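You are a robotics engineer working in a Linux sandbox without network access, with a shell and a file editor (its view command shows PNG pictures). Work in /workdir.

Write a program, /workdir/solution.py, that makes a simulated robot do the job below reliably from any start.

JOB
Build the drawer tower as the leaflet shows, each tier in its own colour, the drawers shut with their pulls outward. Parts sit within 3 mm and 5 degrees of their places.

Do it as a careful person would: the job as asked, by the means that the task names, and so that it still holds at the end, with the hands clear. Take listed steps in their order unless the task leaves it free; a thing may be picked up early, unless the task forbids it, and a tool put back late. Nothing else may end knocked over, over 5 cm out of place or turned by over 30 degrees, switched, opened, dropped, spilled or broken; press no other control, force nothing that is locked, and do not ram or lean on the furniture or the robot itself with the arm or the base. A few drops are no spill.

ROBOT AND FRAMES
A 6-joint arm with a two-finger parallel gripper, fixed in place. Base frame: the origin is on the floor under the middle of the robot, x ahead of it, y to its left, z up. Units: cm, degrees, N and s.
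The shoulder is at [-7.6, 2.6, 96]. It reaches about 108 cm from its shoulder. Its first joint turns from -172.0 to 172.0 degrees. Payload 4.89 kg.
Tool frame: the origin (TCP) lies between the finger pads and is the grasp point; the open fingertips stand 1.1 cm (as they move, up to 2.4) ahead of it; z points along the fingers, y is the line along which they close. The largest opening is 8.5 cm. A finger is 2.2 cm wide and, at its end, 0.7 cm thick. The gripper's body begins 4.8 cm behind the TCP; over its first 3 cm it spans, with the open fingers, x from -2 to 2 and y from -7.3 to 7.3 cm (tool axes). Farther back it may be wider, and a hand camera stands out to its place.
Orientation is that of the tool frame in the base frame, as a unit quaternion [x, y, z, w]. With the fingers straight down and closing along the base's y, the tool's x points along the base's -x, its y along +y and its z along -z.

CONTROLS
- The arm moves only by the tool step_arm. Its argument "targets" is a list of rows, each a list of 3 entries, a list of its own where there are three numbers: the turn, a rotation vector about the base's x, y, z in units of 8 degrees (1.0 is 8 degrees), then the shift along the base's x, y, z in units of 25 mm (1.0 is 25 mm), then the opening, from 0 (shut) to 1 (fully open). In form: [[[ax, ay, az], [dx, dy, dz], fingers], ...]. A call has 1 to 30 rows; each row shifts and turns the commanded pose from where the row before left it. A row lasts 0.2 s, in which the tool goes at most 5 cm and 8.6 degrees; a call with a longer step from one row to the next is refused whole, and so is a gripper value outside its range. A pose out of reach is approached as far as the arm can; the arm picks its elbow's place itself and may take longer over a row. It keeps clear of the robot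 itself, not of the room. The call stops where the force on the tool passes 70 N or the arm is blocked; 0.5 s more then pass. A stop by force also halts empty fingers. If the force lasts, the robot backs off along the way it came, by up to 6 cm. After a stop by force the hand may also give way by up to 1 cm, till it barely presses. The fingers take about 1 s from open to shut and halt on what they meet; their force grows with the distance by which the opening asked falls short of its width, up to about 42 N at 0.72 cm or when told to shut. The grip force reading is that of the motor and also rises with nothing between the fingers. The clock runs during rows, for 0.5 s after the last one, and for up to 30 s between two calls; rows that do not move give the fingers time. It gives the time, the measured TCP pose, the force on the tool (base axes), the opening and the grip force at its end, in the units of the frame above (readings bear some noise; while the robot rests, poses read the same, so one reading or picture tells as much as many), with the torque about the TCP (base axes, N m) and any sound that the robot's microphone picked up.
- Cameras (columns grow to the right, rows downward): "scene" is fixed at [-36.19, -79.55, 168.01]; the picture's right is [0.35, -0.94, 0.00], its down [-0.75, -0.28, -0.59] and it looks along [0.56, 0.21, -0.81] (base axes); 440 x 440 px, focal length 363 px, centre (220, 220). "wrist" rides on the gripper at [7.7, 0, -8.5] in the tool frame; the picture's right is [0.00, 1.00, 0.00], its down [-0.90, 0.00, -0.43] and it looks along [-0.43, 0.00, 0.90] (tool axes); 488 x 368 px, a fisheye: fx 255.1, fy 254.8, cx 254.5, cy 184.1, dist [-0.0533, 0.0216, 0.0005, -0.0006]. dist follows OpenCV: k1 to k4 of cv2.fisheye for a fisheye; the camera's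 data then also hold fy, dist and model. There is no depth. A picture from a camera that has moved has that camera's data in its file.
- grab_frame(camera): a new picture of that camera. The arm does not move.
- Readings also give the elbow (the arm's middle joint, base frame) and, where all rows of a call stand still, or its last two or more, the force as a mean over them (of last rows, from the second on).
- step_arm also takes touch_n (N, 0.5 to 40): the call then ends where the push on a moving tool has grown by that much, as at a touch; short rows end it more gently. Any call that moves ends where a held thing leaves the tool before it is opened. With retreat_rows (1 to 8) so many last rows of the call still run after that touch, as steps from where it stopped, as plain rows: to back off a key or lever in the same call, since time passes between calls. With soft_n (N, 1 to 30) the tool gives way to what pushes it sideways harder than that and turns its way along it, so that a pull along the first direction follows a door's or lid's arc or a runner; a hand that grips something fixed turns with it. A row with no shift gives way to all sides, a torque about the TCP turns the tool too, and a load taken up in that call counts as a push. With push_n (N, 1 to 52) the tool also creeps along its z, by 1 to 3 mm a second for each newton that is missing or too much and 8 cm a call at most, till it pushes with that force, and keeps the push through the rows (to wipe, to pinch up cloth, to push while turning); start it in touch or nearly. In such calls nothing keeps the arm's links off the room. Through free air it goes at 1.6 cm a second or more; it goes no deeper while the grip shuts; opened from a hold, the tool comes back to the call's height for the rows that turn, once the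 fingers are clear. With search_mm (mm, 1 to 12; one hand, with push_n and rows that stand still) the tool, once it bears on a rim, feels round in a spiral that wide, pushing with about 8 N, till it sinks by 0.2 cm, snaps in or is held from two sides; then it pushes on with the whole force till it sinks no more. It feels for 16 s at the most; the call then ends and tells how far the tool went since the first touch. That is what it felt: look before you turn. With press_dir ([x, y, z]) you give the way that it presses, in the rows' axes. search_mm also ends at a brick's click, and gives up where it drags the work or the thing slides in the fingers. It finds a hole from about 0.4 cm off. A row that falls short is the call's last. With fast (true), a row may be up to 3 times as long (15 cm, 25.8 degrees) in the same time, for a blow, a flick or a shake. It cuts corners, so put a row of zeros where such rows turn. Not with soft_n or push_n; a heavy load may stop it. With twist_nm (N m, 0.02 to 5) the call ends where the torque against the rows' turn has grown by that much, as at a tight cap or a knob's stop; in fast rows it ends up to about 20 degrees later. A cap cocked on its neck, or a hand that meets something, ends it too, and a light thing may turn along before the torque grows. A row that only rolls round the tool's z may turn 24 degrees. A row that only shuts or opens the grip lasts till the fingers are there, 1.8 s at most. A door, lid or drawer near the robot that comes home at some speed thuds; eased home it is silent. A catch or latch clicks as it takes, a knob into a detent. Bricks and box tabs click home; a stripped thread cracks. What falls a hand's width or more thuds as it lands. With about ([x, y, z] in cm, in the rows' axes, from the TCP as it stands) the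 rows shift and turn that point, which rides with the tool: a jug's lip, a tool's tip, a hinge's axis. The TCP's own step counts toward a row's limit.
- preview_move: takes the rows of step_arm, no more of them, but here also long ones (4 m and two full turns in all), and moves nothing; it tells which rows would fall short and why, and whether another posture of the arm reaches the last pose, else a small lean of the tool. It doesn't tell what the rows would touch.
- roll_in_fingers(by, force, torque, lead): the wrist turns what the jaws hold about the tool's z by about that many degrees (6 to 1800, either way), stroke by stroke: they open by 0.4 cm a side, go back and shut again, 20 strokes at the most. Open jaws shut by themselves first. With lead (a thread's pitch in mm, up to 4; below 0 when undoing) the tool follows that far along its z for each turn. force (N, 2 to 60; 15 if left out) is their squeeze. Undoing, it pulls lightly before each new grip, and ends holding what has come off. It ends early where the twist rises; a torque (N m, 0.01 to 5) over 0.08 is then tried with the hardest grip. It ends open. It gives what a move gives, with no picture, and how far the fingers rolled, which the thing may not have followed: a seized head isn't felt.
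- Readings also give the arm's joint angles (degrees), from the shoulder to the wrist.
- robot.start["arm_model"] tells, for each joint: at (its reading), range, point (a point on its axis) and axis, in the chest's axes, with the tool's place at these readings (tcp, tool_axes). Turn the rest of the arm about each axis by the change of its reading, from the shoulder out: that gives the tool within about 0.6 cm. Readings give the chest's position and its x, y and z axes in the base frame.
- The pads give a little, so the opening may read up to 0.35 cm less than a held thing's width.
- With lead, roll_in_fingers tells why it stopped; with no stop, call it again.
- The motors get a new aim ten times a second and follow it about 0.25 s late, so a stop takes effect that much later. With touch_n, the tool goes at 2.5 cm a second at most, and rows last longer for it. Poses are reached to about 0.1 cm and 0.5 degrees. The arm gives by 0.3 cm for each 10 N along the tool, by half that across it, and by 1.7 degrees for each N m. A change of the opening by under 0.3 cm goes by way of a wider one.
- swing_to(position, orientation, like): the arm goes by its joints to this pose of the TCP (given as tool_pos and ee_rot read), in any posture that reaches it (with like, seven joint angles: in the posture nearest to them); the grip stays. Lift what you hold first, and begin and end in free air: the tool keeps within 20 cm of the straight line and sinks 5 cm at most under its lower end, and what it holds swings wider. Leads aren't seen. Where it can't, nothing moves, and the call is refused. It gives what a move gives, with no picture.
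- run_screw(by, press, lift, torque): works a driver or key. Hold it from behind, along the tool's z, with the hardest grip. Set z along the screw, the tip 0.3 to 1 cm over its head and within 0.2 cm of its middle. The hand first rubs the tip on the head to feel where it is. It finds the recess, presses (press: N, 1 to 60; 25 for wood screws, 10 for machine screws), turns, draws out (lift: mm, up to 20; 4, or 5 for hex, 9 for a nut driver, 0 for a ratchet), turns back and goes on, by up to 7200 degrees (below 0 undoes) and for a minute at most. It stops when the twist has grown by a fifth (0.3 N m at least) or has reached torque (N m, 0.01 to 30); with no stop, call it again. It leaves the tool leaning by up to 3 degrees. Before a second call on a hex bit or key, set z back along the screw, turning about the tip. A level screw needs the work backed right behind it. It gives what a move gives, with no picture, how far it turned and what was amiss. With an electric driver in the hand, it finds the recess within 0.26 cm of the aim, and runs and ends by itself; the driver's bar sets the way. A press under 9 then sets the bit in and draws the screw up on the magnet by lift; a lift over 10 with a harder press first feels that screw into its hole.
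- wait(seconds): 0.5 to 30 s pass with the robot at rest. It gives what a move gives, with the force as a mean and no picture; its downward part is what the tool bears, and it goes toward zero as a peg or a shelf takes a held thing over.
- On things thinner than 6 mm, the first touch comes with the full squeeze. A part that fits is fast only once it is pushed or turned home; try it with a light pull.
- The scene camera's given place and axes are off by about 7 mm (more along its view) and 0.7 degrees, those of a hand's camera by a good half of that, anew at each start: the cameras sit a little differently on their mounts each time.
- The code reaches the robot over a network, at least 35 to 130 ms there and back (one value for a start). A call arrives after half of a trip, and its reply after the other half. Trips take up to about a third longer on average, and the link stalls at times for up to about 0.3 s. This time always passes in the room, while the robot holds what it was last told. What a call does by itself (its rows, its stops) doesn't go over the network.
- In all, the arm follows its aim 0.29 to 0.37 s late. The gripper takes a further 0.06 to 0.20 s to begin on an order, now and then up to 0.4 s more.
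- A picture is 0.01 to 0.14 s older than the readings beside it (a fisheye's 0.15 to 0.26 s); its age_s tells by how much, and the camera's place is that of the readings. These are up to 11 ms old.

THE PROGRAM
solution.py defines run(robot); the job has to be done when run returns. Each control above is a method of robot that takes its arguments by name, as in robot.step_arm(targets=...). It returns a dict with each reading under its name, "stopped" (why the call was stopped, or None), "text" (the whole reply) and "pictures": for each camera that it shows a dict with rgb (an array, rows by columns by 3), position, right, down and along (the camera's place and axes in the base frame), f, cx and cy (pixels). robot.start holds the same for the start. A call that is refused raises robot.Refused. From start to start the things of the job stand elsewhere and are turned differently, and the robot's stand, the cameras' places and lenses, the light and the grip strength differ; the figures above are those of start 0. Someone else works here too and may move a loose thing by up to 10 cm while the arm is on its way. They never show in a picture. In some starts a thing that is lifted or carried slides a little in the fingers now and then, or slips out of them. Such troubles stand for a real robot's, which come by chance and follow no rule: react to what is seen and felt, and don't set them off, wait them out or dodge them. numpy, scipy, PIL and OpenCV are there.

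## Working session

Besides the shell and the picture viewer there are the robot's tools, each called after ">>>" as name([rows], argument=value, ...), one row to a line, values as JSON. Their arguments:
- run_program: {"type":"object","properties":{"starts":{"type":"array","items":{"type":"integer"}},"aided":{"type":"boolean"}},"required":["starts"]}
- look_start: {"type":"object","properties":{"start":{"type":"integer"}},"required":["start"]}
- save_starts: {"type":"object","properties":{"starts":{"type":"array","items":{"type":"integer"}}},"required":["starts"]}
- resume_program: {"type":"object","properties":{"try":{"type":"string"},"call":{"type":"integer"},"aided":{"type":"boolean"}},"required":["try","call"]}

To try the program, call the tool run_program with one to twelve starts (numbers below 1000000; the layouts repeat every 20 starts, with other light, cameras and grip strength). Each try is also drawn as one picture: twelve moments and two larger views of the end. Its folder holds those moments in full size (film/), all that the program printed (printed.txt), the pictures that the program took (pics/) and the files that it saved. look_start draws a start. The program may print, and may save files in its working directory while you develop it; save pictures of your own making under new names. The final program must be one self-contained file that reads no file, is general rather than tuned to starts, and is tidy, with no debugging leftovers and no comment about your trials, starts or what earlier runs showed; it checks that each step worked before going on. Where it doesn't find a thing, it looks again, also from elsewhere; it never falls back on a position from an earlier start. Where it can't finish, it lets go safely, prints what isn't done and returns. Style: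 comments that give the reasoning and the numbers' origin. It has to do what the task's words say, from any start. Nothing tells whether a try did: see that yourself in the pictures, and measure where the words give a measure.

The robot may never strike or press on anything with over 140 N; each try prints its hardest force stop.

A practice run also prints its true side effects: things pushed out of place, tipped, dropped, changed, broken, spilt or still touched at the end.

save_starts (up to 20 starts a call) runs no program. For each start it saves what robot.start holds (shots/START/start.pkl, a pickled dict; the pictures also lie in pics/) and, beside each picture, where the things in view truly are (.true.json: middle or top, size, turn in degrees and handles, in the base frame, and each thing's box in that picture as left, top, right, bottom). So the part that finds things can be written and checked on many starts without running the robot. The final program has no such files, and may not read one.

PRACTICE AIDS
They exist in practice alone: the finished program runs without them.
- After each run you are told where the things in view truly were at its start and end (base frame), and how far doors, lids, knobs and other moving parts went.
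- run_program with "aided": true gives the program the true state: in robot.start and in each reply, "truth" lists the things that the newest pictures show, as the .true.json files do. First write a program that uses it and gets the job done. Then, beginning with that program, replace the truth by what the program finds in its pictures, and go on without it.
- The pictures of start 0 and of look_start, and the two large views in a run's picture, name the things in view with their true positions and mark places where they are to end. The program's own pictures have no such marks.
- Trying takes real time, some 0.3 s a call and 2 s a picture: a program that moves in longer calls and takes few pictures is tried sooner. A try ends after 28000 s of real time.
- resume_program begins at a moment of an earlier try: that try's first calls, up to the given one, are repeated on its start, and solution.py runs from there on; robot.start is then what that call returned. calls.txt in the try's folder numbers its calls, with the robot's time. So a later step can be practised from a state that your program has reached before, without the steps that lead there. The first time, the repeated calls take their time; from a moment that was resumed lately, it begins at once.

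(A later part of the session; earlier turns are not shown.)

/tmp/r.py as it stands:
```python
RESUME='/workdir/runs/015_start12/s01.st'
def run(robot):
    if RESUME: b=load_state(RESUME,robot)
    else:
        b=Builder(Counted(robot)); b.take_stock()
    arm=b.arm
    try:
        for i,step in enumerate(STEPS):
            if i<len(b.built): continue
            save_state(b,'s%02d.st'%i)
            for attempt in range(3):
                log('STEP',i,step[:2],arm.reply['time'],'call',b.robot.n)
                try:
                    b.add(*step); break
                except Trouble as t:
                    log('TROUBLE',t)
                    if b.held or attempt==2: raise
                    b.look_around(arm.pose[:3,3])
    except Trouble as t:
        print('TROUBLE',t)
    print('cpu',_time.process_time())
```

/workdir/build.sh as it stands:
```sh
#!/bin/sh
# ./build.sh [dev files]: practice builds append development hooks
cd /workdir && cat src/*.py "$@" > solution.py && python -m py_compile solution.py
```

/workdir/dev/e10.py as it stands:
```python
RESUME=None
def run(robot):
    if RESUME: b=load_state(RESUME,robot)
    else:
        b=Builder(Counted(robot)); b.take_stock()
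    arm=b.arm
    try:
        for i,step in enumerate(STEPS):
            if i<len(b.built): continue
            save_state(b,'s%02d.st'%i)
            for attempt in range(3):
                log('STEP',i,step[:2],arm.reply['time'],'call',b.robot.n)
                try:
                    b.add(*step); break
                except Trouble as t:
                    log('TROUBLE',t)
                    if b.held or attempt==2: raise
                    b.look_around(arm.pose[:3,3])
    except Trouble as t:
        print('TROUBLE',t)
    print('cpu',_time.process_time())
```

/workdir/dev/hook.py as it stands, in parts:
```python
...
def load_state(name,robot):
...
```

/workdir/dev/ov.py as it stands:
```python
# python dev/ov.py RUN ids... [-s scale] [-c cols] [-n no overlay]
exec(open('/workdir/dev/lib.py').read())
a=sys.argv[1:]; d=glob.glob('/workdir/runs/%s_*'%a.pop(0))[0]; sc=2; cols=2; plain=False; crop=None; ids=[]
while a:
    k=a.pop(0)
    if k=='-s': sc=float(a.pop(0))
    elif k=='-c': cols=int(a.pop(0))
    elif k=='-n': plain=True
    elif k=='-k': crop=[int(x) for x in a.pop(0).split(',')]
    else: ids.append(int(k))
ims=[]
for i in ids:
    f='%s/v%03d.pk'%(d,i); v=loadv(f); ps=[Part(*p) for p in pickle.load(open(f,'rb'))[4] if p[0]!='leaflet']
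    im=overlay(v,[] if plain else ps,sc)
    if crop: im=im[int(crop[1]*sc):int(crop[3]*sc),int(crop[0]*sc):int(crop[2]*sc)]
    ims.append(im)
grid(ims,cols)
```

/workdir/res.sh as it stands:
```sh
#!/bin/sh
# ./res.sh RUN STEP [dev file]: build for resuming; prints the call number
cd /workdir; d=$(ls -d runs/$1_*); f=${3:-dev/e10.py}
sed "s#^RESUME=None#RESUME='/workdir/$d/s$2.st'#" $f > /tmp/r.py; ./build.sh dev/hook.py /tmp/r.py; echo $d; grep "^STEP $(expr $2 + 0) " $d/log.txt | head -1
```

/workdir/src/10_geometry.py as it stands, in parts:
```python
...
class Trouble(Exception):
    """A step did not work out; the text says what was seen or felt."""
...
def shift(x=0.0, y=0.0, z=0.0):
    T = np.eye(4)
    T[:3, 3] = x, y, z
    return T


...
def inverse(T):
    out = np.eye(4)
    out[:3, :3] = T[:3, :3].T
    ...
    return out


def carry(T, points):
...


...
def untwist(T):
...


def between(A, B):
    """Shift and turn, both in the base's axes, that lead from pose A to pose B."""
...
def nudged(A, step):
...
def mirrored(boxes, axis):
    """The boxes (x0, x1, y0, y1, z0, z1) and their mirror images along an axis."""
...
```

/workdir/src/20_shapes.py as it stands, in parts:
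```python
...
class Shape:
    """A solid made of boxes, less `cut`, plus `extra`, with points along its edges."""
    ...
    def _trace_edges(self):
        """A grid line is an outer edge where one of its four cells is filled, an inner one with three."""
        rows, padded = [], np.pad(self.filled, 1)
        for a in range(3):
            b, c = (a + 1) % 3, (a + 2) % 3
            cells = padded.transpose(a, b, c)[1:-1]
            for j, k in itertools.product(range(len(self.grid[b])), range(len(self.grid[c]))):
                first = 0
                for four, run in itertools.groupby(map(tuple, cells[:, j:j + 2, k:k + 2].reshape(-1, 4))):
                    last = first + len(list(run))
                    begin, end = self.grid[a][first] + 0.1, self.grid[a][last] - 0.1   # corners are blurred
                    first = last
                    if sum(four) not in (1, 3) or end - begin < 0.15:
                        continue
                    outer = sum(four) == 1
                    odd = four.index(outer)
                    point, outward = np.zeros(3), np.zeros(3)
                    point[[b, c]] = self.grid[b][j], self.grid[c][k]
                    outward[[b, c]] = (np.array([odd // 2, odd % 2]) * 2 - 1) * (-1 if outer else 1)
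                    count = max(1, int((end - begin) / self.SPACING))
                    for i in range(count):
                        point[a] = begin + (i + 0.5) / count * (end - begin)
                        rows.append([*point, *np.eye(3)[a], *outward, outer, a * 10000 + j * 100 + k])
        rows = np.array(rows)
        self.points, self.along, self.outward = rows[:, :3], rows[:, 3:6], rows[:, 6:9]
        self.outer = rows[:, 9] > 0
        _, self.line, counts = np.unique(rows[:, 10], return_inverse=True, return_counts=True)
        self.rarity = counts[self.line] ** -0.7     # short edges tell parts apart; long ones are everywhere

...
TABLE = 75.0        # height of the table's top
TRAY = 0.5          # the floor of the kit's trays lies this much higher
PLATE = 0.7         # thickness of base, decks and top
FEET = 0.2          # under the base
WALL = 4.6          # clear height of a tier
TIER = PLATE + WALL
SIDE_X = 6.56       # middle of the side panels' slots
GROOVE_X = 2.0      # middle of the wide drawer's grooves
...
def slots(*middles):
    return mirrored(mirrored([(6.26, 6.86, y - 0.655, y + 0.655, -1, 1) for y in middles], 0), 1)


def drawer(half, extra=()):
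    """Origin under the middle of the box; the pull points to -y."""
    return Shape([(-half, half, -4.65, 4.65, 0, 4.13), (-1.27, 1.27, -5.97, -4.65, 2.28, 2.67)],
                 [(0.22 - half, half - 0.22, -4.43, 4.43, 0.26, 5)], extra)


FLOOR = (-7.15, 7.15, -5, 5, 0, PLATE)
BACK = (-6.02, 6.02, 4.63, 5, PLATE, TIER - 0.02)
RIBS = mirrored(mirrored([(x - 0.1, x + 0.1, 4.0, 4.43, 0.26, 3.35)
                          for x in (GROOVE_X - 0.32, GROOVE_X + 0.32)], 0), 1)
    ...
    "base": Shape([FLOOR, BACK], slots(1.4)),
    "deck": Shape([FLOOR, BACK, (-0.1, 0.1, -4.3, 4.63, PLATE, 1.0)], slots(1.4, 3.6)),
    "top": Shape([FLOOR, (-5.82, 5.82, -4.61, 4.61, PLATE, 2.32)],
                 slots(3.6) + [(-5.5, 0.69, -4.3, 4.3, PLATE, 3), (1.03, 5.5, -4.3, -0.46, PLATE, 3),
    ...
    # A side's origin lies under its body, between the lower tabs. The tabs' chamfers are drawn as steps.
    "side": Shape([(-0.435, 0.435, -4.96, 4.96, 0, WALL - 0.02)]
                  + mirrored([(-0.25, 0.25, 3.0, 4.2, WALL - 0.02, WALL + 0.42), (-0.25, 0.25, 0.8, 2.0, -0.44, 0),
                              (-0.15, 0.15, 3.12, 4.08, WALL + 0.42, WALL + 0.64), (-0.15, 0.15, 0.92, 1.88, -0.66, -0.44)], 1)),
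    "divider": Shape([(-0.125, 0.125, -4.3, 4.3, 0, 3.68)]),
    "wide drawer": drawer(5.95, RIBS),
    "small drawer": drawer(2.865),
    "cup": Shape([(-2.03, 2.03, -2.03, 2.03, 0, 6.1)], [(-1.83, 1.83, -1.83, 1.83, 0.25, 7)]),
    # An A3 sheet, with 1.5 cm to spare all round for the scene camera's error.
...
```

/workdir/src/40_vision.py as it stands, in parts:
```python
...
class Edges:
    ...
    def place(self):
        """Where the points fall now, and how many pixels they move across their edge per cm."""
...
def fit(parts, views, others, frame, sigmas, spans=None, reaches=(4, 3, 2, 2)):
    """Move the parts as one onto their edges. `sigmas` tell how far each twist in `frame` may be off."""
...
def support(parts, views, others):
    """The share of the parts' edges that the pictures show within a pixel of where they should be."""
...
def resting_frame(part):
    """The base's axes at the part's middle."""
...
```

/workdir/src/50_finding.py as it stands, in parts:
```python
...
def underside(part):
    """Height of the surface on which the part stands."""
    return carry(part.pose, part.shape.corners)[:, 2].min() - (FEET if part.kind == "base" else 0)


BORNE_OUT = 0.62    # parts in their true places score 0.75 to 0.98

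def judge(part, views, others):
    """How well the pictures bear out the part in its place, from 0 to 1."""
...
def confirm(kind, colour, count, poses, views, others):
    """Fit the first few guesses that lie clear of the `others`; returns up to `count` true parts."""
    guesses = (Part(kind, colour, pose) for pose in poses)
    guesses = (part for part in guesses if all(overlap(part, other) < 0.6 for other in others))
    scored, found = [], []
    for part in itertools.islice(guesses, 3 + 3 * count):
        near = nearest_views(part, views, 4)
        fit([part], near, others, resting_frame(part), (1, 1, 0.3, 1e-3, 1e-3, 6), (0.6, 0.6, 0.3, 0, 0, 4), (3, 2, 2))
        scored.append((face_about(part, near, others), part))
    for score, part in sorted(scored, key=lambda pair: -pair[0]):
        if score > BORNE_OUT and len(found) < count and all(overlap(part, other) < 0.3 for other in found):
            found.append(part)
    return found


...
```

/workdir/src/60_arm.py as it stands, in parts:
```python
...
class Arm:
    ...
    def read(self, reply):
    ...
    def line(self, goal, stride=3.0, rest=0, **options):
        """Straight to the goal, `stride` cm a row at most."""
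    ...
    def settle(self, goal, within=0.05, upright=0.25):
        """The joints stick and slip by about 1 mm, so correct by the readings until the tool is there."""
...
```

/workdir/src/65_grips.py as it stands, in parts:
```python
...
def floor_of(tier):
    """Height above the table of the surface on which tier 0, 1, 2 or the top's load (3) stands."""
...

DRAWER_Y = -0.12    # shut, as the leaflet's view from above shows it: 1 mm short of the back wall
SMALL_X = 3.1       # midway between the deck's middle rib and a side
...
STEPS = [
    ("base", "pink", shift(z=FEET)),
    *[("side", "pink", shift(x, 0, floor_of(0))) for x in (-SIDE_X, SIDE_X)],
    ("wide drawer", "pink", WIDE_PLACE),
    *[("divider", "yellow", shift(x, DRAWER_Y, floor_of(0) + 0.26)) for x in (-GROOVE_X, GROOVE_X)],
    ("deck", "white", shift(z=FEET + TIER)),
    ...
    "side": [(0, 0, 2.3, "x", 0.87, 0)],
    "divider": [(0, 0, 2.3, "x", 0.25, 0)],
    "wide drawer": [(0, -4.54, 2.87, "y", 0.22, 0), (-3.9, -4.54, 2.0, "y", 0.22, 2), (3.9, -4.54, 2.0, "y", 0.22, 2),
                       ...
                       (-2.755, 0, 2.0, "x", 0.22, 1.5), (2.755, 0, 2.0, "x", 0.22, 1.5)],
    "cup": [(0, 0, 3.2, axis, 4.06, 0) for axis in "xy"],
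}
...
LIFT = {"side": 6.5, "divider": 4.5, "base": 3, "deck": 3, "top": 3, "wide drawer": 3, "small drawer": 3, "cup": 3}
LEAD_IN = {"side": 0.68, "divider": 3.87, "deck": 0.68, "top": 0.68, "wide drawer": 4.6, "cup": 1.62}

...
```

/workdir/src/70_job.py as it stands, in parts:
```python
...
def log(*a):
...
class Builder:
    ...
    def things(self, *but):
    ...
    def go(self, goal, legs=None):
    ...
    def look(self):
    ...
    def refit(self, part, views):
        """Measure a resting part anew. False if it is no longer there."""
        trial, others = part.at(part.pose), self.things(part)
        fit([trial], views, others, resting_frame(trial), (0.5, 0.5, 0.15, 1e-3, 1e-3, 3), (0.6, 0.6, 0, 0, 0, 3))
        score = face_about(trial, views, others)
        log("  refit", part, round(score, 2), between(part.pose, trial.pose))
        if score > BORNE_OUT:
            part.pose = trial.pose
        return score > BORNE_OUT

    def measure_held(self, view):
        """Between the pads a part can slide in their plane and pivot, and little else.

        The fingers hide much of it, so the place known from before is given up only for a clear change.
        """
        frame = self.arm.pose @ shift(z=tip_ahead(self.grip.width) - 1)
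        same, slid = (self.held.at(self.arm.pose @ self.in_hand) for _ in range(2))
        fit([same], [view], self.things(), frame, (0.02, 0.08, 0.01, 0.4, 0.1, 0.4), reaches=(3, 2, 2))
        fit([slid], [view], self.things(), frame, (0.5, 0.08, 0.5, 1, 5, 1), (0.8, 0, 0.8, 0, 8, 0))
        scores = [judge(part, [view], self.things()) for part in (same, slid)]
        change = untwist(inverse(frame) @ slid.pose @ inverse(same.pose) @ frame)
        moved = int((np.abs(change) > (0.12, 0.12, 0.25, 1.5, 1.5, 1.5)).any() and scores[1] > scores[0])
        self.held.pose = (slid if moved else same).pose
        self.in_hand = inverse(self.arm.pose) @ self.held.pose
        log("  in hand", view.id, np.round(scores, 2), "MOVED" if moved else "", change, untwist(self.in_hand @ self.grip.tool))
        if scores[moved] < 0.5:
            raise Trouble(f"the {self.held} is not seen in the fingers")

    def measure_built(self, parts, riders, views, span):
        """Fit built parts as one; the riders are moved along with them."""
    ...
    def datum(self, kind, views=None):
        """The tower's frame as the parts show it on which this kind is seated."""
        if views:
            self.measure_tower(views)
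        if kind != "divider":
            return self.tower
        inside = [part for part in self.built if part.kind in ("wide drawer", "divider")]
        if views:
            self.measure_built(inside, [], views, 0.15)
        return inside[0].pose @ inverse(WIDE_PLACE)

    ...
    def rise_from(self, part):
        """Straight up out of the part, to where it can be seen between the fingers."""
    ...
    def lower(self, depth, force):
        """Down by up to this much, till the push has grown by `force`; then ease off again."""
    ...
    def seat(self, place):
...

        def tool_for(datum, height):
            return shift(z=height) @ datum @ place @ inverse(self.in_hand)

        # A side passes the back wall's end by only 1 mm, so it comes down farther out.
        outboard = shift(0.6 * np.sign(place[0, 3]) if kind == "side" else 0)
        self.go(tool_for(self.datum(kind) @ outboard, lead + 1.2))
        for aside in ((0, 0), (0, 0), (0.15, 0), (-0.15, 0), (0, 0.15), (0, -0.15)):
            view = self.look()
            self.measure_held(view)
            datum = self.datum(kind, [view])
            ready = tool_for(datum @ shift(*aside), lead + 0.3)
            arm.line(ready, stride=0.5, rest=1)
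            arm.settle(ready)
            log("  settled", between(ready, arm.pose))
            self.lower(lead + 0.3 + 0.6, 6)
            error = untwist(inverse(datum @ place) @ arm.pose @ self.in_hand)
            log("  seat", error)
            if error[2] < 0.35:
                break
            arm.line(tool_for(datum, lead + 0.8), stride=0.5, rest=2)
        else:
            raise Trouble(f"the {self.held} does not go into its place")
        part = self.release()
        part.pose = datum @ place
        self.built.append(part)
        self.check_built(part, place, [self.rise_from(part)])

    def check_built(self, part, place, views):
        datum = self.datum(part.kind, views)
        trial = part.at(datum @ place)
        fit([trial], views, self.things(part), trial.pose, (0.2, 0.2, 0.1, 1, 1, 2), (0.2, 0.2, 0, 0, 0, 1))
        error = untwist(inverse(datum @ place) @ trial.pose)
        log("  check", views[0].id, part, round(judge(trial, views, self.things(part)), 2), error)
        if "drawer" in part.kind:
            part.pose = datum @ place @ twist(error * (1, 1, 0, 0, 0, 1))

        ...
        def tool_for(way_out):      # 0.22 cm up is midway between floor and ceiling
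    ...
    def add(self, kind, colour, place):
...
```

```bash
cd /workdir; python - <<'EOF'
s=open('src/20_shapes.py').read()
s=s.replace("PLATE = 0.7         #","PLATE = 0.75        #")
s=s.replace("SIDE_X = 6.56 ","SIDE_X = 6.55 ")
s=s.replace("(6.26, 6.86, y - 0.655, y + 0.655, -1, 1)","(6.25, 6.85, y - 0.65, y + 0.65, -1, 1)")
s=s.replace("[(0.22 - half, half - 0.22, -4.43, 4.43, 0.26, 5)]","[(0.24 - half, half - 0.24, -4.42, 4.42, 0.28, 5)]")
s=s.replace("(x - 0.1, x + 0.1, 4.0, 4.43, 0.26, 3.35)","(x - 0.1, x + 0.1, 4.0, 4.42, 0.28, 3.35)")
s=s.replace("BACK = (-6.02, 6.02, 4.63, 5, PLATE, TIER - 0.02)","BACK = (-6.02, 6.02, 4.63, 5, PLATE, TIER - 0.1)")
s=s.replace("(-0.1, 0.1, -4.3, 4.63, PLATE, 1.0)","(-0.07, 0.07, -4.3, 4.63, PLATE, 1.1)")
s=s.replace("PLATE, 2.32)]","PLATE, 2.35)]")
s=s.replace("""Shape([(-0.435, 0.435, -4.96, 4.96, 0, WALL - 0.02)]
                  + mirrored([(-0.25, 0.25, 3.0, 4.2, WALL - 0.02, WALL + 0.42), (-0.25, 0.25, 0.8, 2.0, -0.44, 0),
                              (-0.15, 0.15, 3.12, 4.08, WALL + 0.42, WALL + 0.64), (-0.15, 0.15, 0.92, 1.88, -0.66, -0.44)], 1)),""",
"""Shape([(-0.435, 0.435, -4.95, 4.95, 0, WALL - 0.03)]
                  + mirrored([(-0.24, 0.24, 3.0, 4.2, WALL - 0.03, WALL + 0.47), (-0.24, 0.24, 0.8, 2.0, -0.47, 0),
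                              (-0.16, 0.16, 3.12, 4.08, WALL + 0.47, WALL + 0.7),
                              (-0.16, 0.16, 0.92, 1.88, -0.7, -0.47)], 1)),""")
s=s.replace("Shape([(-0.125, 0.125, -4.3, 4.3, 0, 3.68)])","Shape([(-0.15, 0.15, -4.3, 4.3, 0, 3.68)])")
s=s.replace("drawer(5.95, RIBS)","drawer(5.94, RIBS)").replace("drawer(2.865)","drawer(2.86)")
s=s.replace("Shape([(-2.03, 2.03, -2.03, 2.03, 0, 6.1)], [(-1.83, 1.83, -1.83, 1.83, 0.25, 7)])","Shape([(-2.01, 2.01, -2.01, 2.01, 0, 6.1)], [(-1.8, 1.8, -1.8, 1.8, 0.25, 7)])")
s=s.replace("end - begin < 0.15:","end - begin < 0.09:")
open('src/20_shapes.py','w').write(s)
EOF
cat > dev/e11.py <<'EOF'
RESUME=None
def run(robot):
    b=load_state(RESUME,robot); arm=b.arm
    rel=b.release
    def release():
        for f in (12,20,35):
            arm.line(shift(z=-1.5)@arm.aim,stride=.1,touch_n=f); log('push',f,arm.pose[2,3],arm.force,arm.heard,list(arm.reply),arm.reply['text'][-300:])
        z=arm.pose[2,3]
        for i in range(5):
            arm.line(shift(z=.15)@arm.aim,rest=3); log('pull',arm.pose[2,3]-z,arm.force,arm.heard)
        b.measure_held(b.look())
        raise Trouble('done')
    b.release=release
    try: b.add(*STEPS[2])
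    except Trouble as t: print(t)
EOF
./res.sh 016 02 dev/e11.py
```

```text
runs/016_start12
STEP 2 ('side', 'pink') 147.2 call 72
```

>>> resume_program(try="runs/016_start12", call=72)

```text
start 12: the program ran to its end; ended at 201 s after 29 calls; force stops 0; side effects: pink side is still touched; picture: runs/017_start12/film.png
truly, at the start (base frame, cm): tower base middle [46.6, -62.6, 77.8], turned -132.0 degrees; side panel middle [29.5, -87.5, 78.6], turned 135.0 degrees; side panel middle [26.9, -84.9, 78.6], turned 135.0 degrees; wide drawer middle [63.2, -43.6, 77.6], turned -50.0 degrees; divider middle [14.4, -72.3, 77.3], turned 135.0 degrees; divider middle [12.2, -70.2, 77.3], turned 135.0 degrees; deck middle [62.1, -22.0, 78.2], turned -50.0 degrees; side panel middle [24.4, -82.4, 78.6], turned 135.0 degrees; side panel middle [21.8, -79.8, 78.6], turned 135.0 degrees; small drawer middle [37.1, -77.2, 77.6], turned 135.0 degrees; small drawer middle [29.2, -70.1, 77.6], turned -125.0 degrees; deck middle [73.3, -35.1, 78.2], turned -50.0 degrees; side panel middle [19.3, -77.3, 78.6], turned 135.0 degrees; side panel middle [16.8, -74.7, 78.6], turned 135.0 degrees; small drawer middle [18.7, -62.4, 77.6], turned -126.0 degrees; small drawer middle [29.8, -46.3, 77.1], turned 178.0 degrees
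truly, at the end (base frame, cm): tower base middle [46.0, -55.2, 77.8], turned -143.0 degrees; side panel middle [40.8, -59.1, 78.3], turned -144.0 degrees; side panel middle [51.2, -51.3, 78.3], turned -143.0 degrees; wide drawer middle [63.2, -43.6, 77.6], turned -50.0 degrees; divider middle [14.4, -72.3, 77.3], turned 135.0 degrees; divider middle [12.2, -70.2, 77.3], turned 135.0 degrees; deck middle [62.1, -22.0, 78.2], turned -50.0 degrees; side panel middle [24.4, -82.4, 78.6], turned 135.0 degrees; side panel middle [21.8, -79.8, 78.6], turned 135.0 degrees; small drawer middle [37.1, -77.2, 77.6], turned 135.0 degrees; small drawer middle [29.2, -70.1, 77.6], turned -125.0 degrees; deck middle [73.3, -35.1, 78.2], turned -50.0 degrees; side panel middle [19.3, -77.3, 78.6], turned 135.0 degrees; side panel middle [16.8, -74.7, 78.6], turned 135.0 degrees; small drawer middle [18.7, -62.4, 77.6], turned -126.0 degrees; small drawer middle [29.8, -46.3, 77.1], turned 178.0 degrees
done
```

```bash
cd /workdir; grep -v "^joint\|^elbow\|^chest" runs/017_start12/log.txt | cut -c1-330
```

```text
plan pink side 0.0 [-83.51  72.57  22.77  95.33  90.    51.33] [-70.93  38.5   89.96 128.46  90.   -17.19]
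  refit pink side 0.86 [ 0.07  0.03  0.12  0.    0.   -0.18]
  gripped 0.9 28.0 [ 0.13 -0.17  0.08] [ 0.03  0.04  0.04 -0.17 -0.19  0.05]
  lifted 0.9 [0.02 0.35 0.08] None 
  in hand 22 [0.56 0.69]  [ 0.01  0.   -0.04 -0.04  0.61  0.  ] [ 0.03  0.01  0.04 -0.04 -0.18  0.08]
  in hand 23 [0.62 0.68]  [ 0.01  0.   -0.06 -0.09 -0.08 -0.  ] [ 0.02 -0.03  0.04 -0.19 -0.17  0.16]
  built pink base 0.74 [-0.12  0.07 -0.   -0.   -0.   -0.49] +- [0.03 0.02 0.15]
  settled [ 0.02 -0.02 -0.02 -0.13 -0.2  -0.04]
  lowered stopped in row 8: the force on the tool  [-0.1 -0.3  0.7] 
  seat [-0.    0.03  0.05 -0.03 -0.17  0.22]
push 12 80.75 [-0.1  0.3  0.6]  ['stopped', 'text', 'time', 'tool_pos', 'ee_rot', 'force', 'torque', 'finger_gap', 'finger_force', 'joint angles', 'elbow', "joints allow a turn about the tool's z of", 'chest position', 'chest axes', 'stopped in row 8', 'pictures'] s allow a turn about the tool's z of: [190.0, -150.0]
stopped in row 8: the force on the tool changed by as much as was asked; the commanded pose now lies on the row's line, as far along as the tool got
push 20 80.75 [0.8 0.  1.5]  ['stopped', 'text', 'time', 'tool_pos', 'ee_rot', 'force', 'torque', 'finger_gap', 'finger_force', 'joint angles', 'elbow', "joints allow a turn about the tool's z of", 'chest position', 'chest axes', 'stopped in row 11', 'pictures']  allow a turn about the tool's z of: [190.0, -150.0]
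stopped in row 11: the force on the tool changed by as much as was asked; the commanded pose now lies on the row's line, as far along as the tool got
push 35 80.65 [-5.1  5.8 30. ]  ['stopped', 'text', 'time', 'tool_pos', 'ee_rot', 'force', 'torque', 'finger_gap', 'finger_force', 'joint angles', 'elbow', "joints allow a turn about the tool's z of", 'chest position', 'chest axes', 'pictures'] 3]
finger_gap: 0.9
finger_force: 28.2
pull 0.0 [-4.37  5.38 27.9 ] 
pull 0.0 [-3.79  5.09 25.68] 
pull 0.009999999999990905 [-3.23  4.14 21.82] 
pull 0.01999999999999602 [-3.01  3.75 19.48] 
pull 0.01999999999999602 [-2.94  2.86 14.97] 
  in hand 24 [0.53 0.65]  [-0.01  0.01 -0.16 -0.01  0.68 -0.01] [ 0.03 -0.03  0.04 -0.3  -0.18  0.1 ]
```

```bash
cd /workdir; cat > dev/e12.py <<'EOF'
def run(robot):
    for i in range(8):
        r=robot.step_arm(targets=[[[0,0,0],[0,0,.06],0]]+[[[0,0,0],[0,0,0],0]]*3)
        print(r['tool_pos'][2],r['mean force'],[k for k in r if 'sound' in k or 'heard' in k])
EOF
./build.sh dev/e12.py; tail -2 runs/017_start12/calls.txt
```

```text
100 200.9 s step_arm
101 200.9 s grab_frame
```

>>> resume_program(try="runs/017_start12", call=100)

```text
start 12: the program ran to its end; ended at 212 s after 8 calls; force stops 0; side effects: pink side is still touched; picture: runs/018_start12/film.png
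truly, at the start (base frame, cm): tower base middle [46.6, -62.6, 77.8], turned -132.0 degrees; side panel middle [29.5, -87.5, 78.6], turned 135.0 degrees; side panel middle [26.9, -84.9, 78.6], turned 135.0 degrees; wide drawer middle [63.2, -43.6, 77.6], turned -50.0 degrees; divider middle [14.4, -72.3, 77.3], turned 135.0 degrees; divider middle [12.2, -70.2, 77.3], turned 135.0 degrees; deck middle [62.1, -22.0, 78.2], turned -50.0 degrees; side panel middle [24.4, -82.4, 78.6], turned 135.0 degrees; side panel middle [21.8, -79.8, 78.6], turned 135.0 degrees; small drawer middle [37.1, -77.2, 77.6], turned 135.0 degrees; small drawer middle [29.2, -70.1, 77.6], turned -125.0 degrees; deck middle [73.3, -35.1, 78.2], turned -50.0 degrees; side panel middle [19.3, -77.3, 78.6], turned 135.0 degrees; side panel middle [16.8, -74.7, 78.6], turned 135.0 degrees; small drawer middle [18.7, -62.4, 77.6], turned -126.0 degrees; small drawer middle [29.8, -46.3, 77.1], turned 178.0 degrees
truly, at the end (base frame, cm): tower base middle [46.0, -55.2, 77.8], turned -143.0 degrees; side panel middle [40.8, -59.1, 79.4], turned -144.0 degrees; side panel middle [51.2, -51.3, 78.3], turned -143.0 degrees; wide drawer middle [63.2, -43.6, 77.6], turned -50.0 degrees; divider middle [14.4, -72.3, 77.3], turned 135.0 degrees; divider middle [12.2, -70.2, 77.3], turned 135.0 degrees; deck middle [62.1, -22.0, 78.2], turned -50.0 degrees; side panel middle [24.4, -82.4, 78.6], turned 135.0 degrees; side panel middle [21.8, -79.8, 78.6], turned 135.0 degrees; small drawer middle [37.1, -77.2, 77.6], turned 135.0 degrees; small drawer middle [29.2, -70.1, 77.6], turned -125.0 degrees; deck middle [73.3, -35.1, 78.2], turned -50.0 degrees; side panel middle [19.3, -77.3, 78.6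], turned 135.0 degrees; side panel middle [16.8, -74.7, 78.6], turned 135.0 degrees; small drawer middle [18.7, -62.4, 77.6], turned -126.0 degrees; small drawer middle [29.8, -46.3, 77.1], turned 178.0 degrees
81.34 [0.33, -0.65, 12.26] []
81.34 [0.92, -1.68, 8.34] []
81.34 [-1.09, -0.94, 6.29] []
81.2 [-1.0, -0.7, 0.62] []
81.3 [-0.47, -0.6, -0.4] []
81.52 [-1.1, -0.63, -0.58] []
81.6 [-0.63, -0.36, -0.58] []
81.77 [-0.47, -0.62, -0.19] []
```

```bash
cd /workdir; cat > dev/e11.py <<'EOF'
RESUME=None
def run(robot):
    b=load_state(RESUME,robot); arm=b.arm
    rel=b.release
    def release():
        z=arm.pose[2,3]
        arm.line(shift(z=-2)@arm.aim,stride=.1,touch_n=35); log('push',arm.pose[2,3]-z,arm.force,arm.heard,list(arm.reply)[13:])
        arm.aim=arm.aim@shift(); arm.line(shift(z=z-arm.aim[2,3])@arm.aim,rest=2)
        for i in range(5):
            arm.line(shift(z=.2)@arm.aim,rest=3); log('pull',arm.pose[2,3]-z,arm.force,arm.heard)
        raise Trouble('done')
    b.release=release
    try: b.add(*STEPS[2])
    except Trouble as t: print(t)
EOF
./res.sh 016 02 dev/e11.py
```

```text
runs/016_start12
STEP 2 ('side', 'pink') 147.2 call 72
```

>>> resume_program(try="runs/016_start12", call=72)

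```text
start 12: the program ran to its end; ended at 205 s after 33 calls; force stops 0; side effects: pink side is still touched; picture: runs/019_start12/film.png
truly, at the start (base frame, cm): tower base middle [46.6, -62.6, 77.8], turned -132.0 degrees; side panel middle [29.5, -87.5, 78.6], turned 135.0 degrees; side panel middle [26.9, -84.9, 78.6], turned 135.0 degrees; wide drawer middle [63.2, -43.6, 77.6], turned -50.0 degrees; divider middle [14.4, -72.3, 77.3], turned 135.0 degrees; divider middle [12.2, -70.2, 77.3], turned 135.0 degrees; deck middle [62.1, -22.0, 78.2], turned -50.0 degrees; side panel middle [24.4, -82.4, 78.6], turned 135.0 degrees; side panel middle [21.8, -79.8, 78.6], turned 135.0 degrees; small drawer middle [37.1, -77.2, 77.6], turned 135.0 degrees; small drawer middle [29.2, -70.1, 77.6], turned -125.0 degrees; deck middle [73.3, -35.1, 78.2], turned -50.0 degrees; side panel middle [19.3, -77.3, 78.6], turned 135.0 degrees; side panel middle [16.8, -74.7, 78.6], turned 135.0 degrees; small drawer middle [18.7, -62.4, 77.6], turned -126.0 degrees; small drawer middle [29.8, -46.3, 77.1], turned 178.0 degrees
truly, at the end (base frame, cm): tower base middle [46.0, -55.2, 77.8], turned -143.0 degrees; side panel middle [40.8, -59.0, 79.8], turned -144.0 degrees; side panel middle [51.2, -51.3, 78.3], turned -143.0 degrees; wide drawer middle [63.2, -43.6, 77.6], turned -50.0 degrees; divider middle [14.4, -72.3, 77.3], turned 135.0 degrees; divider middle [12.2, -70.2, 77.3], turned 135.0 degrees; deck middle [62.1, -22.0, 78.2], turned -50.0 degrees; side panel middle [24.4, -82.4, 78.6], turned 135.0 degrees; side panel middle [21.8, -79.8, 78.6], turned 135.0 degrees; small drawer middle [37.1, -77.2, 77.6], turned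 135.0 degrees; small drawer middle [29.2, -70.1, 77.6], turned -125.0 degrees; deck middle [73.3, -35.1, 78.2], turned -50.0 degrees; side panel middle [19.3, -77.3, 78.6], turned 135.0 degrees; side panel middle [16.8, -74.7, 78.6], turned 135.0 degrees; small drawer middle [18.7, -62.4, 77.6], turned -126.0 degrees; small drawer middle [29.8, -46.3, 77.1], turned 178.0 degrees
done
```

```bash
cd /workdir; cat runs/019_start12/log.txt | cut -c1-200
```

```text
plan pink side 0.0 [-83.51  72.57  22.77  95.33  90.    51.33] [-70.93  38.5   89.96 128.46  90.   -17.19]
  refit pink side 0.87 [ 0.1   0.07  0.15 -0.    0.   -0.18]
  gripped 0.89 27.9 [ 0.15 -0.12  0.12] [ 0.04  0.08 -0.01  0.24 -0.27  0.3 ]
  lifted 0.89 [ 0.03  0.07 -0.09] None 
  in hand 22 [0.59 0.53]  [-0.07 -0.    0.2  -0.01  0.96  0.02] [ 0.03  0.05 -0.01 -0.02 -0.26  0.05]
  in hand 23 [0.63 0.77]  [-0.07  0.   -0.02 -0.13  0.79 -0.01] [ 0.01  0.   -0.02 -0.22 -0.26  0.14]
  built pink base 0.7 [-0.12  0.02  0.02 -0.    0.   -0.38] +- [0.03 0.02 0.16]
  settled [ 0.03 -0.04 -0.02  0.03 -0.12  0.24]
  lowered stopped in row 5: the force on the tool  [ 0.3 -0.2 -0.8] 
  seat [-0.02  0.04  0.58  0.05  0.12  0.24]
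  in hand 24 [0.63 0.69]  [-0.01 -0.   -0.    0.03 -0.06  0.01] [ 0.   -0.01 -0.02 -0.19 -0.25  0.13]
  built pink base 0.82 [-0.01  0.03 -0.04 -0.   -0.    0.01] +- [0.02 0.02 0.15]
  settled [-0.02  0.02  0.06  0.06  0.    0.23]
  lowered stopped in row 8: the force on the tool  [-0.4 -0.4 -0.6] 
  seat [ 0.    0.01  0.09 -0.05  0.04  0.23]
push -0.5 [-2.2  4.5 31.4]  ['chest axes', 'pictures']
pull 0.20000000000000284 [ 0.05 -0.29 -0.16] 
pull 0.39000000000000057 [-0.31  0.16 -0.18] 
pull 0.5999999999999943 [ 0.07 -0.18 -0.23] 
pull 0.769999999999996 [-0.62 -0.37 -0.25] 
pull 1.019999999999996 [-0.7  -0.54 -0.44] 
```

```bash
cd /workdir
python - <<'EOF'
s=open('src/65_grips.py').read()
s=s.replace("DRAWER_Y = -0.12 ","DRAWER_Y = -0.15 ").replace("floor_of(0) + 0.26","floor_of(0) + 0.28")
s=s.replace('''"side": 0.68, "divider": 3.87, "deck": 0.68, "top": 0.68, "wide drawer": 4.6, "cup": 1.62''','''"side": 0.7, "divider": 3.87, "deck": 0.7, "top": 0.7, "wide drawer": 4.6, "cup": 1.6''')
s=s.replace('"x", 0.25, 0)],','"x", 0.3, 0)],').replace('4.06, 0)','4.02, 0)').replace(', 0.22,',', 0.25,')
open('src/65_grips.py','w').write(s)

s=open('src/50_finding.py').read()
s=s.replace('''BORNE_OUT = 0.62''','''def levelled(part):
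    """The part's pose with its underside on the table or on a tray, whichever is nearer."""
    height = underside(part) - TABLE
    return shift(z=(TRAY if height > TRAY / 2 else 0) - height) @ part.pose


BORNE_OUT = 0.62''')
s=s.replace('''    return carry(part.pose, part.shape.corners)[:, 2].min() - (FEET if part.kind == "base" else 0)''',
'''    return carry(part.pose, part.shape.corners)[:, 2].min() - {"base": FEET, "side": 0.05}.get(part.kind, 0)''')
s=s.replace('''        scored.append((face_about''','''        part.pose = levelled(part)
        fit([part], near, others, resting_frame(part), (1, 1, 0.02, 1e-3, 1e-3, 6), reaches=(3, 2))
        scored.append((face_about''')
open('src/50_finding.py','w').write(s)

s=open('src/70_job.py').read()
s=s.replace("(0.5, 0.5, 0.15, 1e-3, 1e-3, 3), (0.6","(0.5, 0.5, 0.02, 1e-3, 1e-3, 3), (0.6")
s=s.replace("(0.02, 0.08, 0.01, 0.4, 0.1, 0.4), reaches","(0.07, 0.08, 0.02, 0.4, 0.15, 0.4), reaches")
s=s.replace("if scores[moved] < 0.5:","if scores[moved] < 0.35:")
a=s.index("        def tool_for(datum, height):"); b=s.index("    def check_built")
s=s[:a]+'''        def tool_for(datum, height):
            return shift(z=height) @ datum @ place @ inverse(self.in_hand)

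        # The back wall leaves a side and the wide drawer only 1 mm, so they come down away from it.
        outboard = shift(0.6 * np.sign(place[0, 3]) if kind == "side" else 0)
        ahead = shift(y=-0.7 if kind == "wide drawer" else 0)
        self.go(tool_for(self.datum(kind) @ outboard @ ahead, lead + 1.2))
        for aside in ((0, 0), (0, 0), (0.12, 0), (-0.12, 0), (0, 0.12), (0, -0.12)):
            view = self.look()
            self.measure_held(view)
            datum = self.datum(kind, [view])
            ready = tool_for(datum @ shift(*aside) @ ahead, lead + 0.3)
            arm.line(ready, stride=0.5, rest=1)
            arm.settle(ready)
            log("  settled", between(ready, arm.pose))
            self.lower(lead + 0.3 + 0.6, 4)
            error = untwist(inverse(datum @ place) @ arm.pose @ self.in_hand)
            log("  seat", error, arm.gap)
            if error[2] < 0.35:
                break
            arm.line(tool_for(datum @ ahead, lead + 0.8), stride=0.5, rest=2)
        else:
            raise Trouble(f"the {self.held} does not go into its place")
        if kind == "wide drawer":
            arm.line(nudged(arm.aim, between(arm.pose, tool_for(datum, 0.08)) * (1, 1, 1, 0, 0, 0)), stride=0.15, touch_n=2)
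            log("  slid", arm.stopped, untwist(inverse(datum @ place) @ arm.pose @ self.in_hand))
        part = self.release()
        part.pose = datum @ place
        self.built.append(part)
        self.check_built(part, place, [self.rise_from(part)])

'''+s[b:]
open('src/70_job.py','w').write(s)
EOF
./build.sh dev/hook.py dev/e10.py
```

```text
(no output)
```

>>> run_program(starts=[12])

```text
start 12: the program ran to its end; ended at 250 s after 129 calls; force stops 0; side effects: drawer divider is still touched; picture: runs/020_start12/film.png
truly, at the start (base frame, cm): tower base middle [46.6, -62.6, 77.8], turned -132.0 degrees; side panel middle [29.5, -87.5, 78.6], turned 135.0 degrees; side panel middle [26.9, -84.9, 78.6], turned 135.0 degrees; wide drawer middle [63.2, -43.6, 77.6], turned -50.0 degrees; divider middle [14.4, -72.3, 77.3], turned 135.0 degrees; divider middle [12.2, -70.2, 77.3], turned 135.0 degrees; deck middle [62.1, -22.0, 78.2], turned -50.0 degrees; side panel middle [24.4, -82.4, 78.6], turned 135.0 degrees; side panel middle [21.8, -79.8, 78.6], turned 135.0 degrees; small drawer middle [37.1, -77.2, 77.6], turned 135.0 degrees; small drawer middle [29.2, -70.1, 77.6], turned -125.0 degrees; deck middle [73.3, -35.1, 78.2], turned -50.0 degrees; side panel middle [19.3, -77.3, 78.6], turned 135.0 degrees; side panel middle [16.8, -74.7, 78.6], turned 135.0 degrees; small drawer middle [18.7, -62.4, 77.6], turned -126.0 degrees; small drawer middle [29.8, -46.3, 77.1], turned 178.0 degrees
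truly, at the end (base frame, cm): tower base middle [45.8, -55.1, 77.8], turned -144.0 degrees; side panel middle [40.5, -59.0, 78.3], turned -144.0 degrees; side panel middle [51.1, -51.3, 78.3], turned -144.0 degrees; wide drawer middle [45.0, -54.1, 78.1], turned -144.0 degrees; divider middle [14.4, -72.3, 77.3], turned 135.0 degrees; divider middle [47.2, -53.8, 83.2], turned -144.0 degrees; deck middle [62.1, -22.0, 78.2], turned -50.0 degrees; side panel middle [24.4, -82.4, 78.6], turned 135.0 degrees; side panel middle [21.9, -79.8, 78.6], turned 135.0 degrees; small drawer middle [37.1, -77.2, 77.6], turned 135.0 degrees; small drawer middle [29.2, -70.1, 77.6], turned -125.0 degrees; deck middle [73.3, -35.1, 78.2], turned -50.0 degrees; side panel middle [19.3, -77.3, 78.6], turned 135.0 degrees; side panel middle [16.8, -74.7, 78.6], turned 135.0 degrees; small drawer middle [18.7, -62.4, 77.6], turned -126.0 degrees; small drawer middle [29.8, -46.3, 77.1], turned 178.0 degrees
TROUBLE the yellow divider is not seen in the fingers
cpu 44.690227077
```

```bash
cd /workdir; cat runs/020_start12/log.txt | cut -c1-150
```

```text
mount [ 0.07 -0.1  -0.51 -0.37  0.26 -0.15] 74.97541887885377
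  refit blue deck 0.93 [ 0.01 -0.   -0.   -0.   -0.   -0.02]
  refit white deck 0.89 [ 0.   -0.    0.01 -0.    0.    0.  ]
  refit blue top 0.92 [-0.   -0.   -0.   -0.    0.    0.02]
  refit pink wide drawer 0.73 [-0.02 -0.01  0.   -0.    0.   -0.24]
missing []
STEP 0 ('base', 'pink') 60.5 call 26
place 149 -1.5 [ 68. -54.] -144
  refit pink base 0.95 [ 0.06 -0.03 -0.01 -0.   -0.   -0.05]
  gripped 0.41 24.6 [-0.15  0.44  0.5 ] [ 0.06 -0.    0.08  0.1   0.05  0.04]
  lifted 0.41 [-0.52  0.13 -3.95] None 
  in hand 15 [0.9 0.9]  [ 0.01  0.    0.   -0.01 -0.1  -0.03] [ 0.09  0.03  0.09 -0.61  0.02 -0.08]
  lowered stopped in row 9: the force on the tool  [-0.3  0.9 -2. ] 
  refit pink base 0.9 [-0.03  0.04 -0.01 -0.   -0.   -0.07]
STEP 1 ('side', 'pink') 112.6 call 46
plan pink side 0.0 [-84.98  64.26  39.36 103.62  90.    49.83] [-60.01  38.27  90.3  128.57  90.    -5.92]
  refit pink side 0.83 [ 0.12 -0.01  0.   -0.    0.   -0.22]
  gripped 0.87 27.3 [0.02 0.16 0.18] [ 0.02 -0.01 -0.04  0.04 -0.11  0.21]
  lifted 0.87 [-0.21  0.05 -0.24] None 
  in hand 18 [0.55 0.5 ]  [-0.06 -0.    0.18  0.12  0.71  0.04] [-0.03  0.04 -0.04  0.14 -0.1   0.11]
  in hand 19 [0.71 0.75]  [-0.04 -0.   -0.04  0.27  0.78  0.03] [-0.09  0.   -0.04  0.43 -0.12  0.1 ]
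  built pink base 0.91 [ 0.    0.06  0.01 -0.   -0.    0.06] +- [0.02 0.02 0.14]
  settled [-0.02  0.01  0.01 -0.04  0.12 -0.17]
  lowered stopped in row 8: the force on the tool  [-0.4  0.1  0.1] 
  seat [-0.    0.01  0.02 -0.04 -0.12 -0.22] 0.87
  built pink base 0.91 [-0.02 -0.06 -0.02 -0.    0.   -0.1 ] +- [0.01 0.02 0.14]
  check 20 pink side 0.82 [-0.02  0.01  0.03  0.12  0.22 -0.32]
STEP 2 ('side', 'pink') 150.4 call 69
plan pink side 0.0 [-83.52  72.17  23.38  95.55  90.    51.29] [-71.    38.3   90.25 128.56  90.   -16.87]
  refit pink side 0.78 [ 0.12 -0.06  0.   -0.    0.   -0.14]
  gripped 0.88 28.4 [-0.1  -0.31  0.07] [ 0.08 -0.    0.11 -0.17 -0.19 -0.13]
  lifted 0.88 [ 0.04  0.28 -0.01] None 
  in hand 22 [0.53 0.63]  [-0.03 -0.    0.04  0.09  0.76  0.03] [ 0.07  0.05  0.11  0.07 -0.18  0.15]
  in hand 23 [0.62 0.53]  [ 0.65  0.05 -0.84 -0.94  7.2   0.48] [ 0.03 -0.02  0.1   0.13 -0.19  0.2 ]
  built pink base 0.71 [-0.02  0.03  0.01 -0.    0.   -0.02] +- [0.03 0.02 0.19]
  settled [ 0.01 -0.03  0.04 -0.03 -0.11 -0.16]
  lowered stopped in row 7: the force on the tool  [0.3 0.3 0.1] 
  seat [ 0.06 -0.02 -0.02  0.08  0.07 -0.16] 0.88
  built pink base 0.84 [ 0.05 -0.04 -0.   -0.   -0.    0.01] +- [0.01 0.02 0.15]
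  check 24 pink side 0.89 [ 0.   -0.01  0.03  0.09 -0.01  0.1 ]
STEP 3 ('wide drawer', 'pink') 187.8 call 91
plan pink wide drawer 0.0 [-51.27  41.45  84.13 125.59  90.    -1.33] [-66.44  32.52  99.72 132.24  90.    77.7 ]
  refit pink wide drawer 0.88 [ 0.02  0.04  0.04  0.   -0.    0.08]
  gripped 0.28 23.1 [ 0.05  0.41 -0.05] [ 0.    0.04 -0.   -0.05 -0.1  -0.19]
  lifted 0.28 [-0.01 -0.14 -0.83] None 
  in hand 26 [0.72 0.72]  [ 0.    0.   -0.02  0.13  0.01  0.01] [ 0.01  0.   -0.    0.23 -0.07  0.11]
  in hand 27 [0.85 0.84]  [ 0.02  0.01 -0.04  0.36  0.09  0.1 ] [ 0.09  0.02 -0.01  0.63 -0.03  0.13]
  built pink base 0.82 [-0.    0.08  0.   -0.    0.    0.11] +- [0.01 0.04 0.18]
  settled [-0.02  0.01  0.05  0.02  0.    0.26]
  lowered stopped in row 16: the force on the tool [-0.1 -0.7 -0.9] 
  seat [ 0.01 -0.68  0.11 -0.02  0.01  0.26] 0.28
  slid stopped in row 3: the force on the tool changed by as much as was asked; the commanded pose now lies on the row's line, as far along as the too
  built pink base 0.92 [-0.01 -0.07  0.04 -0.   -0.   -0.06] +- [0.01 0.02 0.13]
  check 28 pink wide drawer 0.68 [ 0.12 -0.21  0.08  0.37 -0.5   0.25]
STEP 4 ('divider', 'yellow') 227.0 call 116
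plan yellow divider 0.0 [-95.91  41.07  85.89 126.97  90.    39.04] [-64.03  37.31  91.48 128.8   90.   -10.19]
  refit yellow divider 0.94 [ 0.12  0.07 -0.    0.   -0.    0.15]
  gripped 0.28 23.7 [-1.76  1.73 -0.01] [-0.01 -0.07  0.01  0.15 -0.06 -0.27]
  lifted 0.28 [-0.21  0.29 -0.15] None 
  in hand 30 [0.85 0.71]  [-0.03  0.01  0.07  0.08 -0.43 -0.04] [-0.04  0.04  0.01 -0.02 -0.07  0.  ]
  in hand 31 [0.26 0.31] MOVED [-0.13  0.01  0.21 -0.16 -1.51 -0.14] [-0.15  0.01  0.21 -0.28 -1.58 -0.2 ]
TROUBLE the yellow divider is not seen in the fingers
```

```bash
cd /workdir; python dev/ov.py 020 28 30 31 -s 3 -k 120,40,440,340 -c 3
```

```text
(no output)
```

View /workdir/v/a.png

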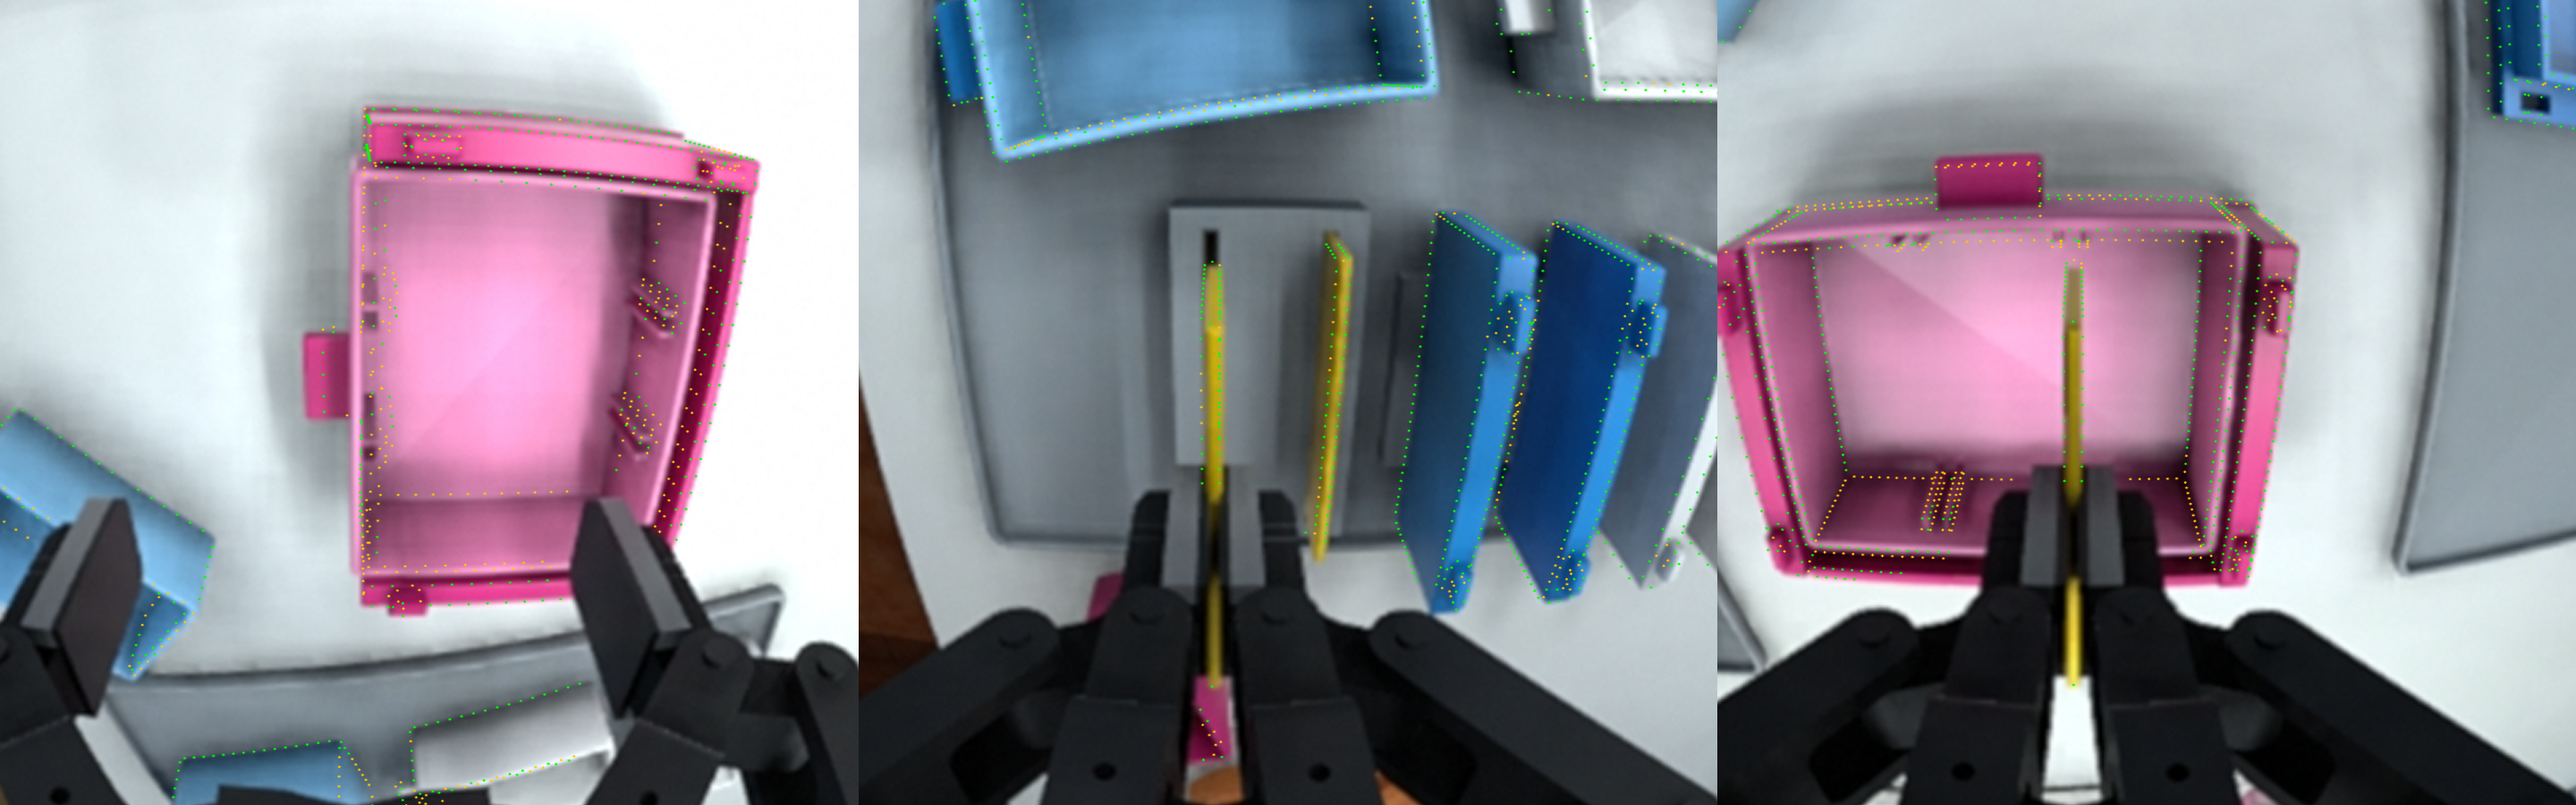

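```bash
cd /workdir; python - <<'EOF'
s=open('src/70_job.py').read()
s=s.replace("scores = [judge(part, [view], self.things()) for part in (same, slid)]","scores = [support([part], [view], self.things()) for part in (same, slid)]")
s=s.replace("and scores[1] > scores[0])","and scores[1] > scores[0] + 0.06)")
s=s.replace("self.measure_built(inside, [], views, 0.15)","self.measure_built(inside, [], views, 0.3)")
s=s.replace('''            self.lower(lead + 0.3 + 0.6, 4)
''','''            if kind != "wide drawer":
                self.lower(lead + 0.3 + 0.6, 4)
            elif not self.lower(lead - 0.3, 2):
                arm.line(shift(*0.7 * datum[:3, 1]) @ arm.aim, stride=0.15, rest=1, touch_n=2)
                log("  slid", arm.stopped, untwist(inverse(datum @ place) @ arm.pose @ self.in_hand))
                self.lower(1.2, 3)
''')
a=s.index('''        if kind == "wide drawer":
            arm.line(nudged'''); b=s.index("        part = self.release()\n        part.pose = datum @ place")
s=s[:a]+s[b:]
s=s.replace("(0.2, 0.2, 0.1, 1, 1, 2), (0.2, 0.2, 0, 0, 0, 1))","(0.3, 0.3, 0.1, 1, 1, 2), (0.3, 0.6, 0, 0, 0, 1.5))")
open('src/70_job.py','w').write(s)
EOF
./res.sh 020 03
```

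```text
runs/020_start12
STEP 3 ('wide drawer', 'pink') 187.8 call 91
```

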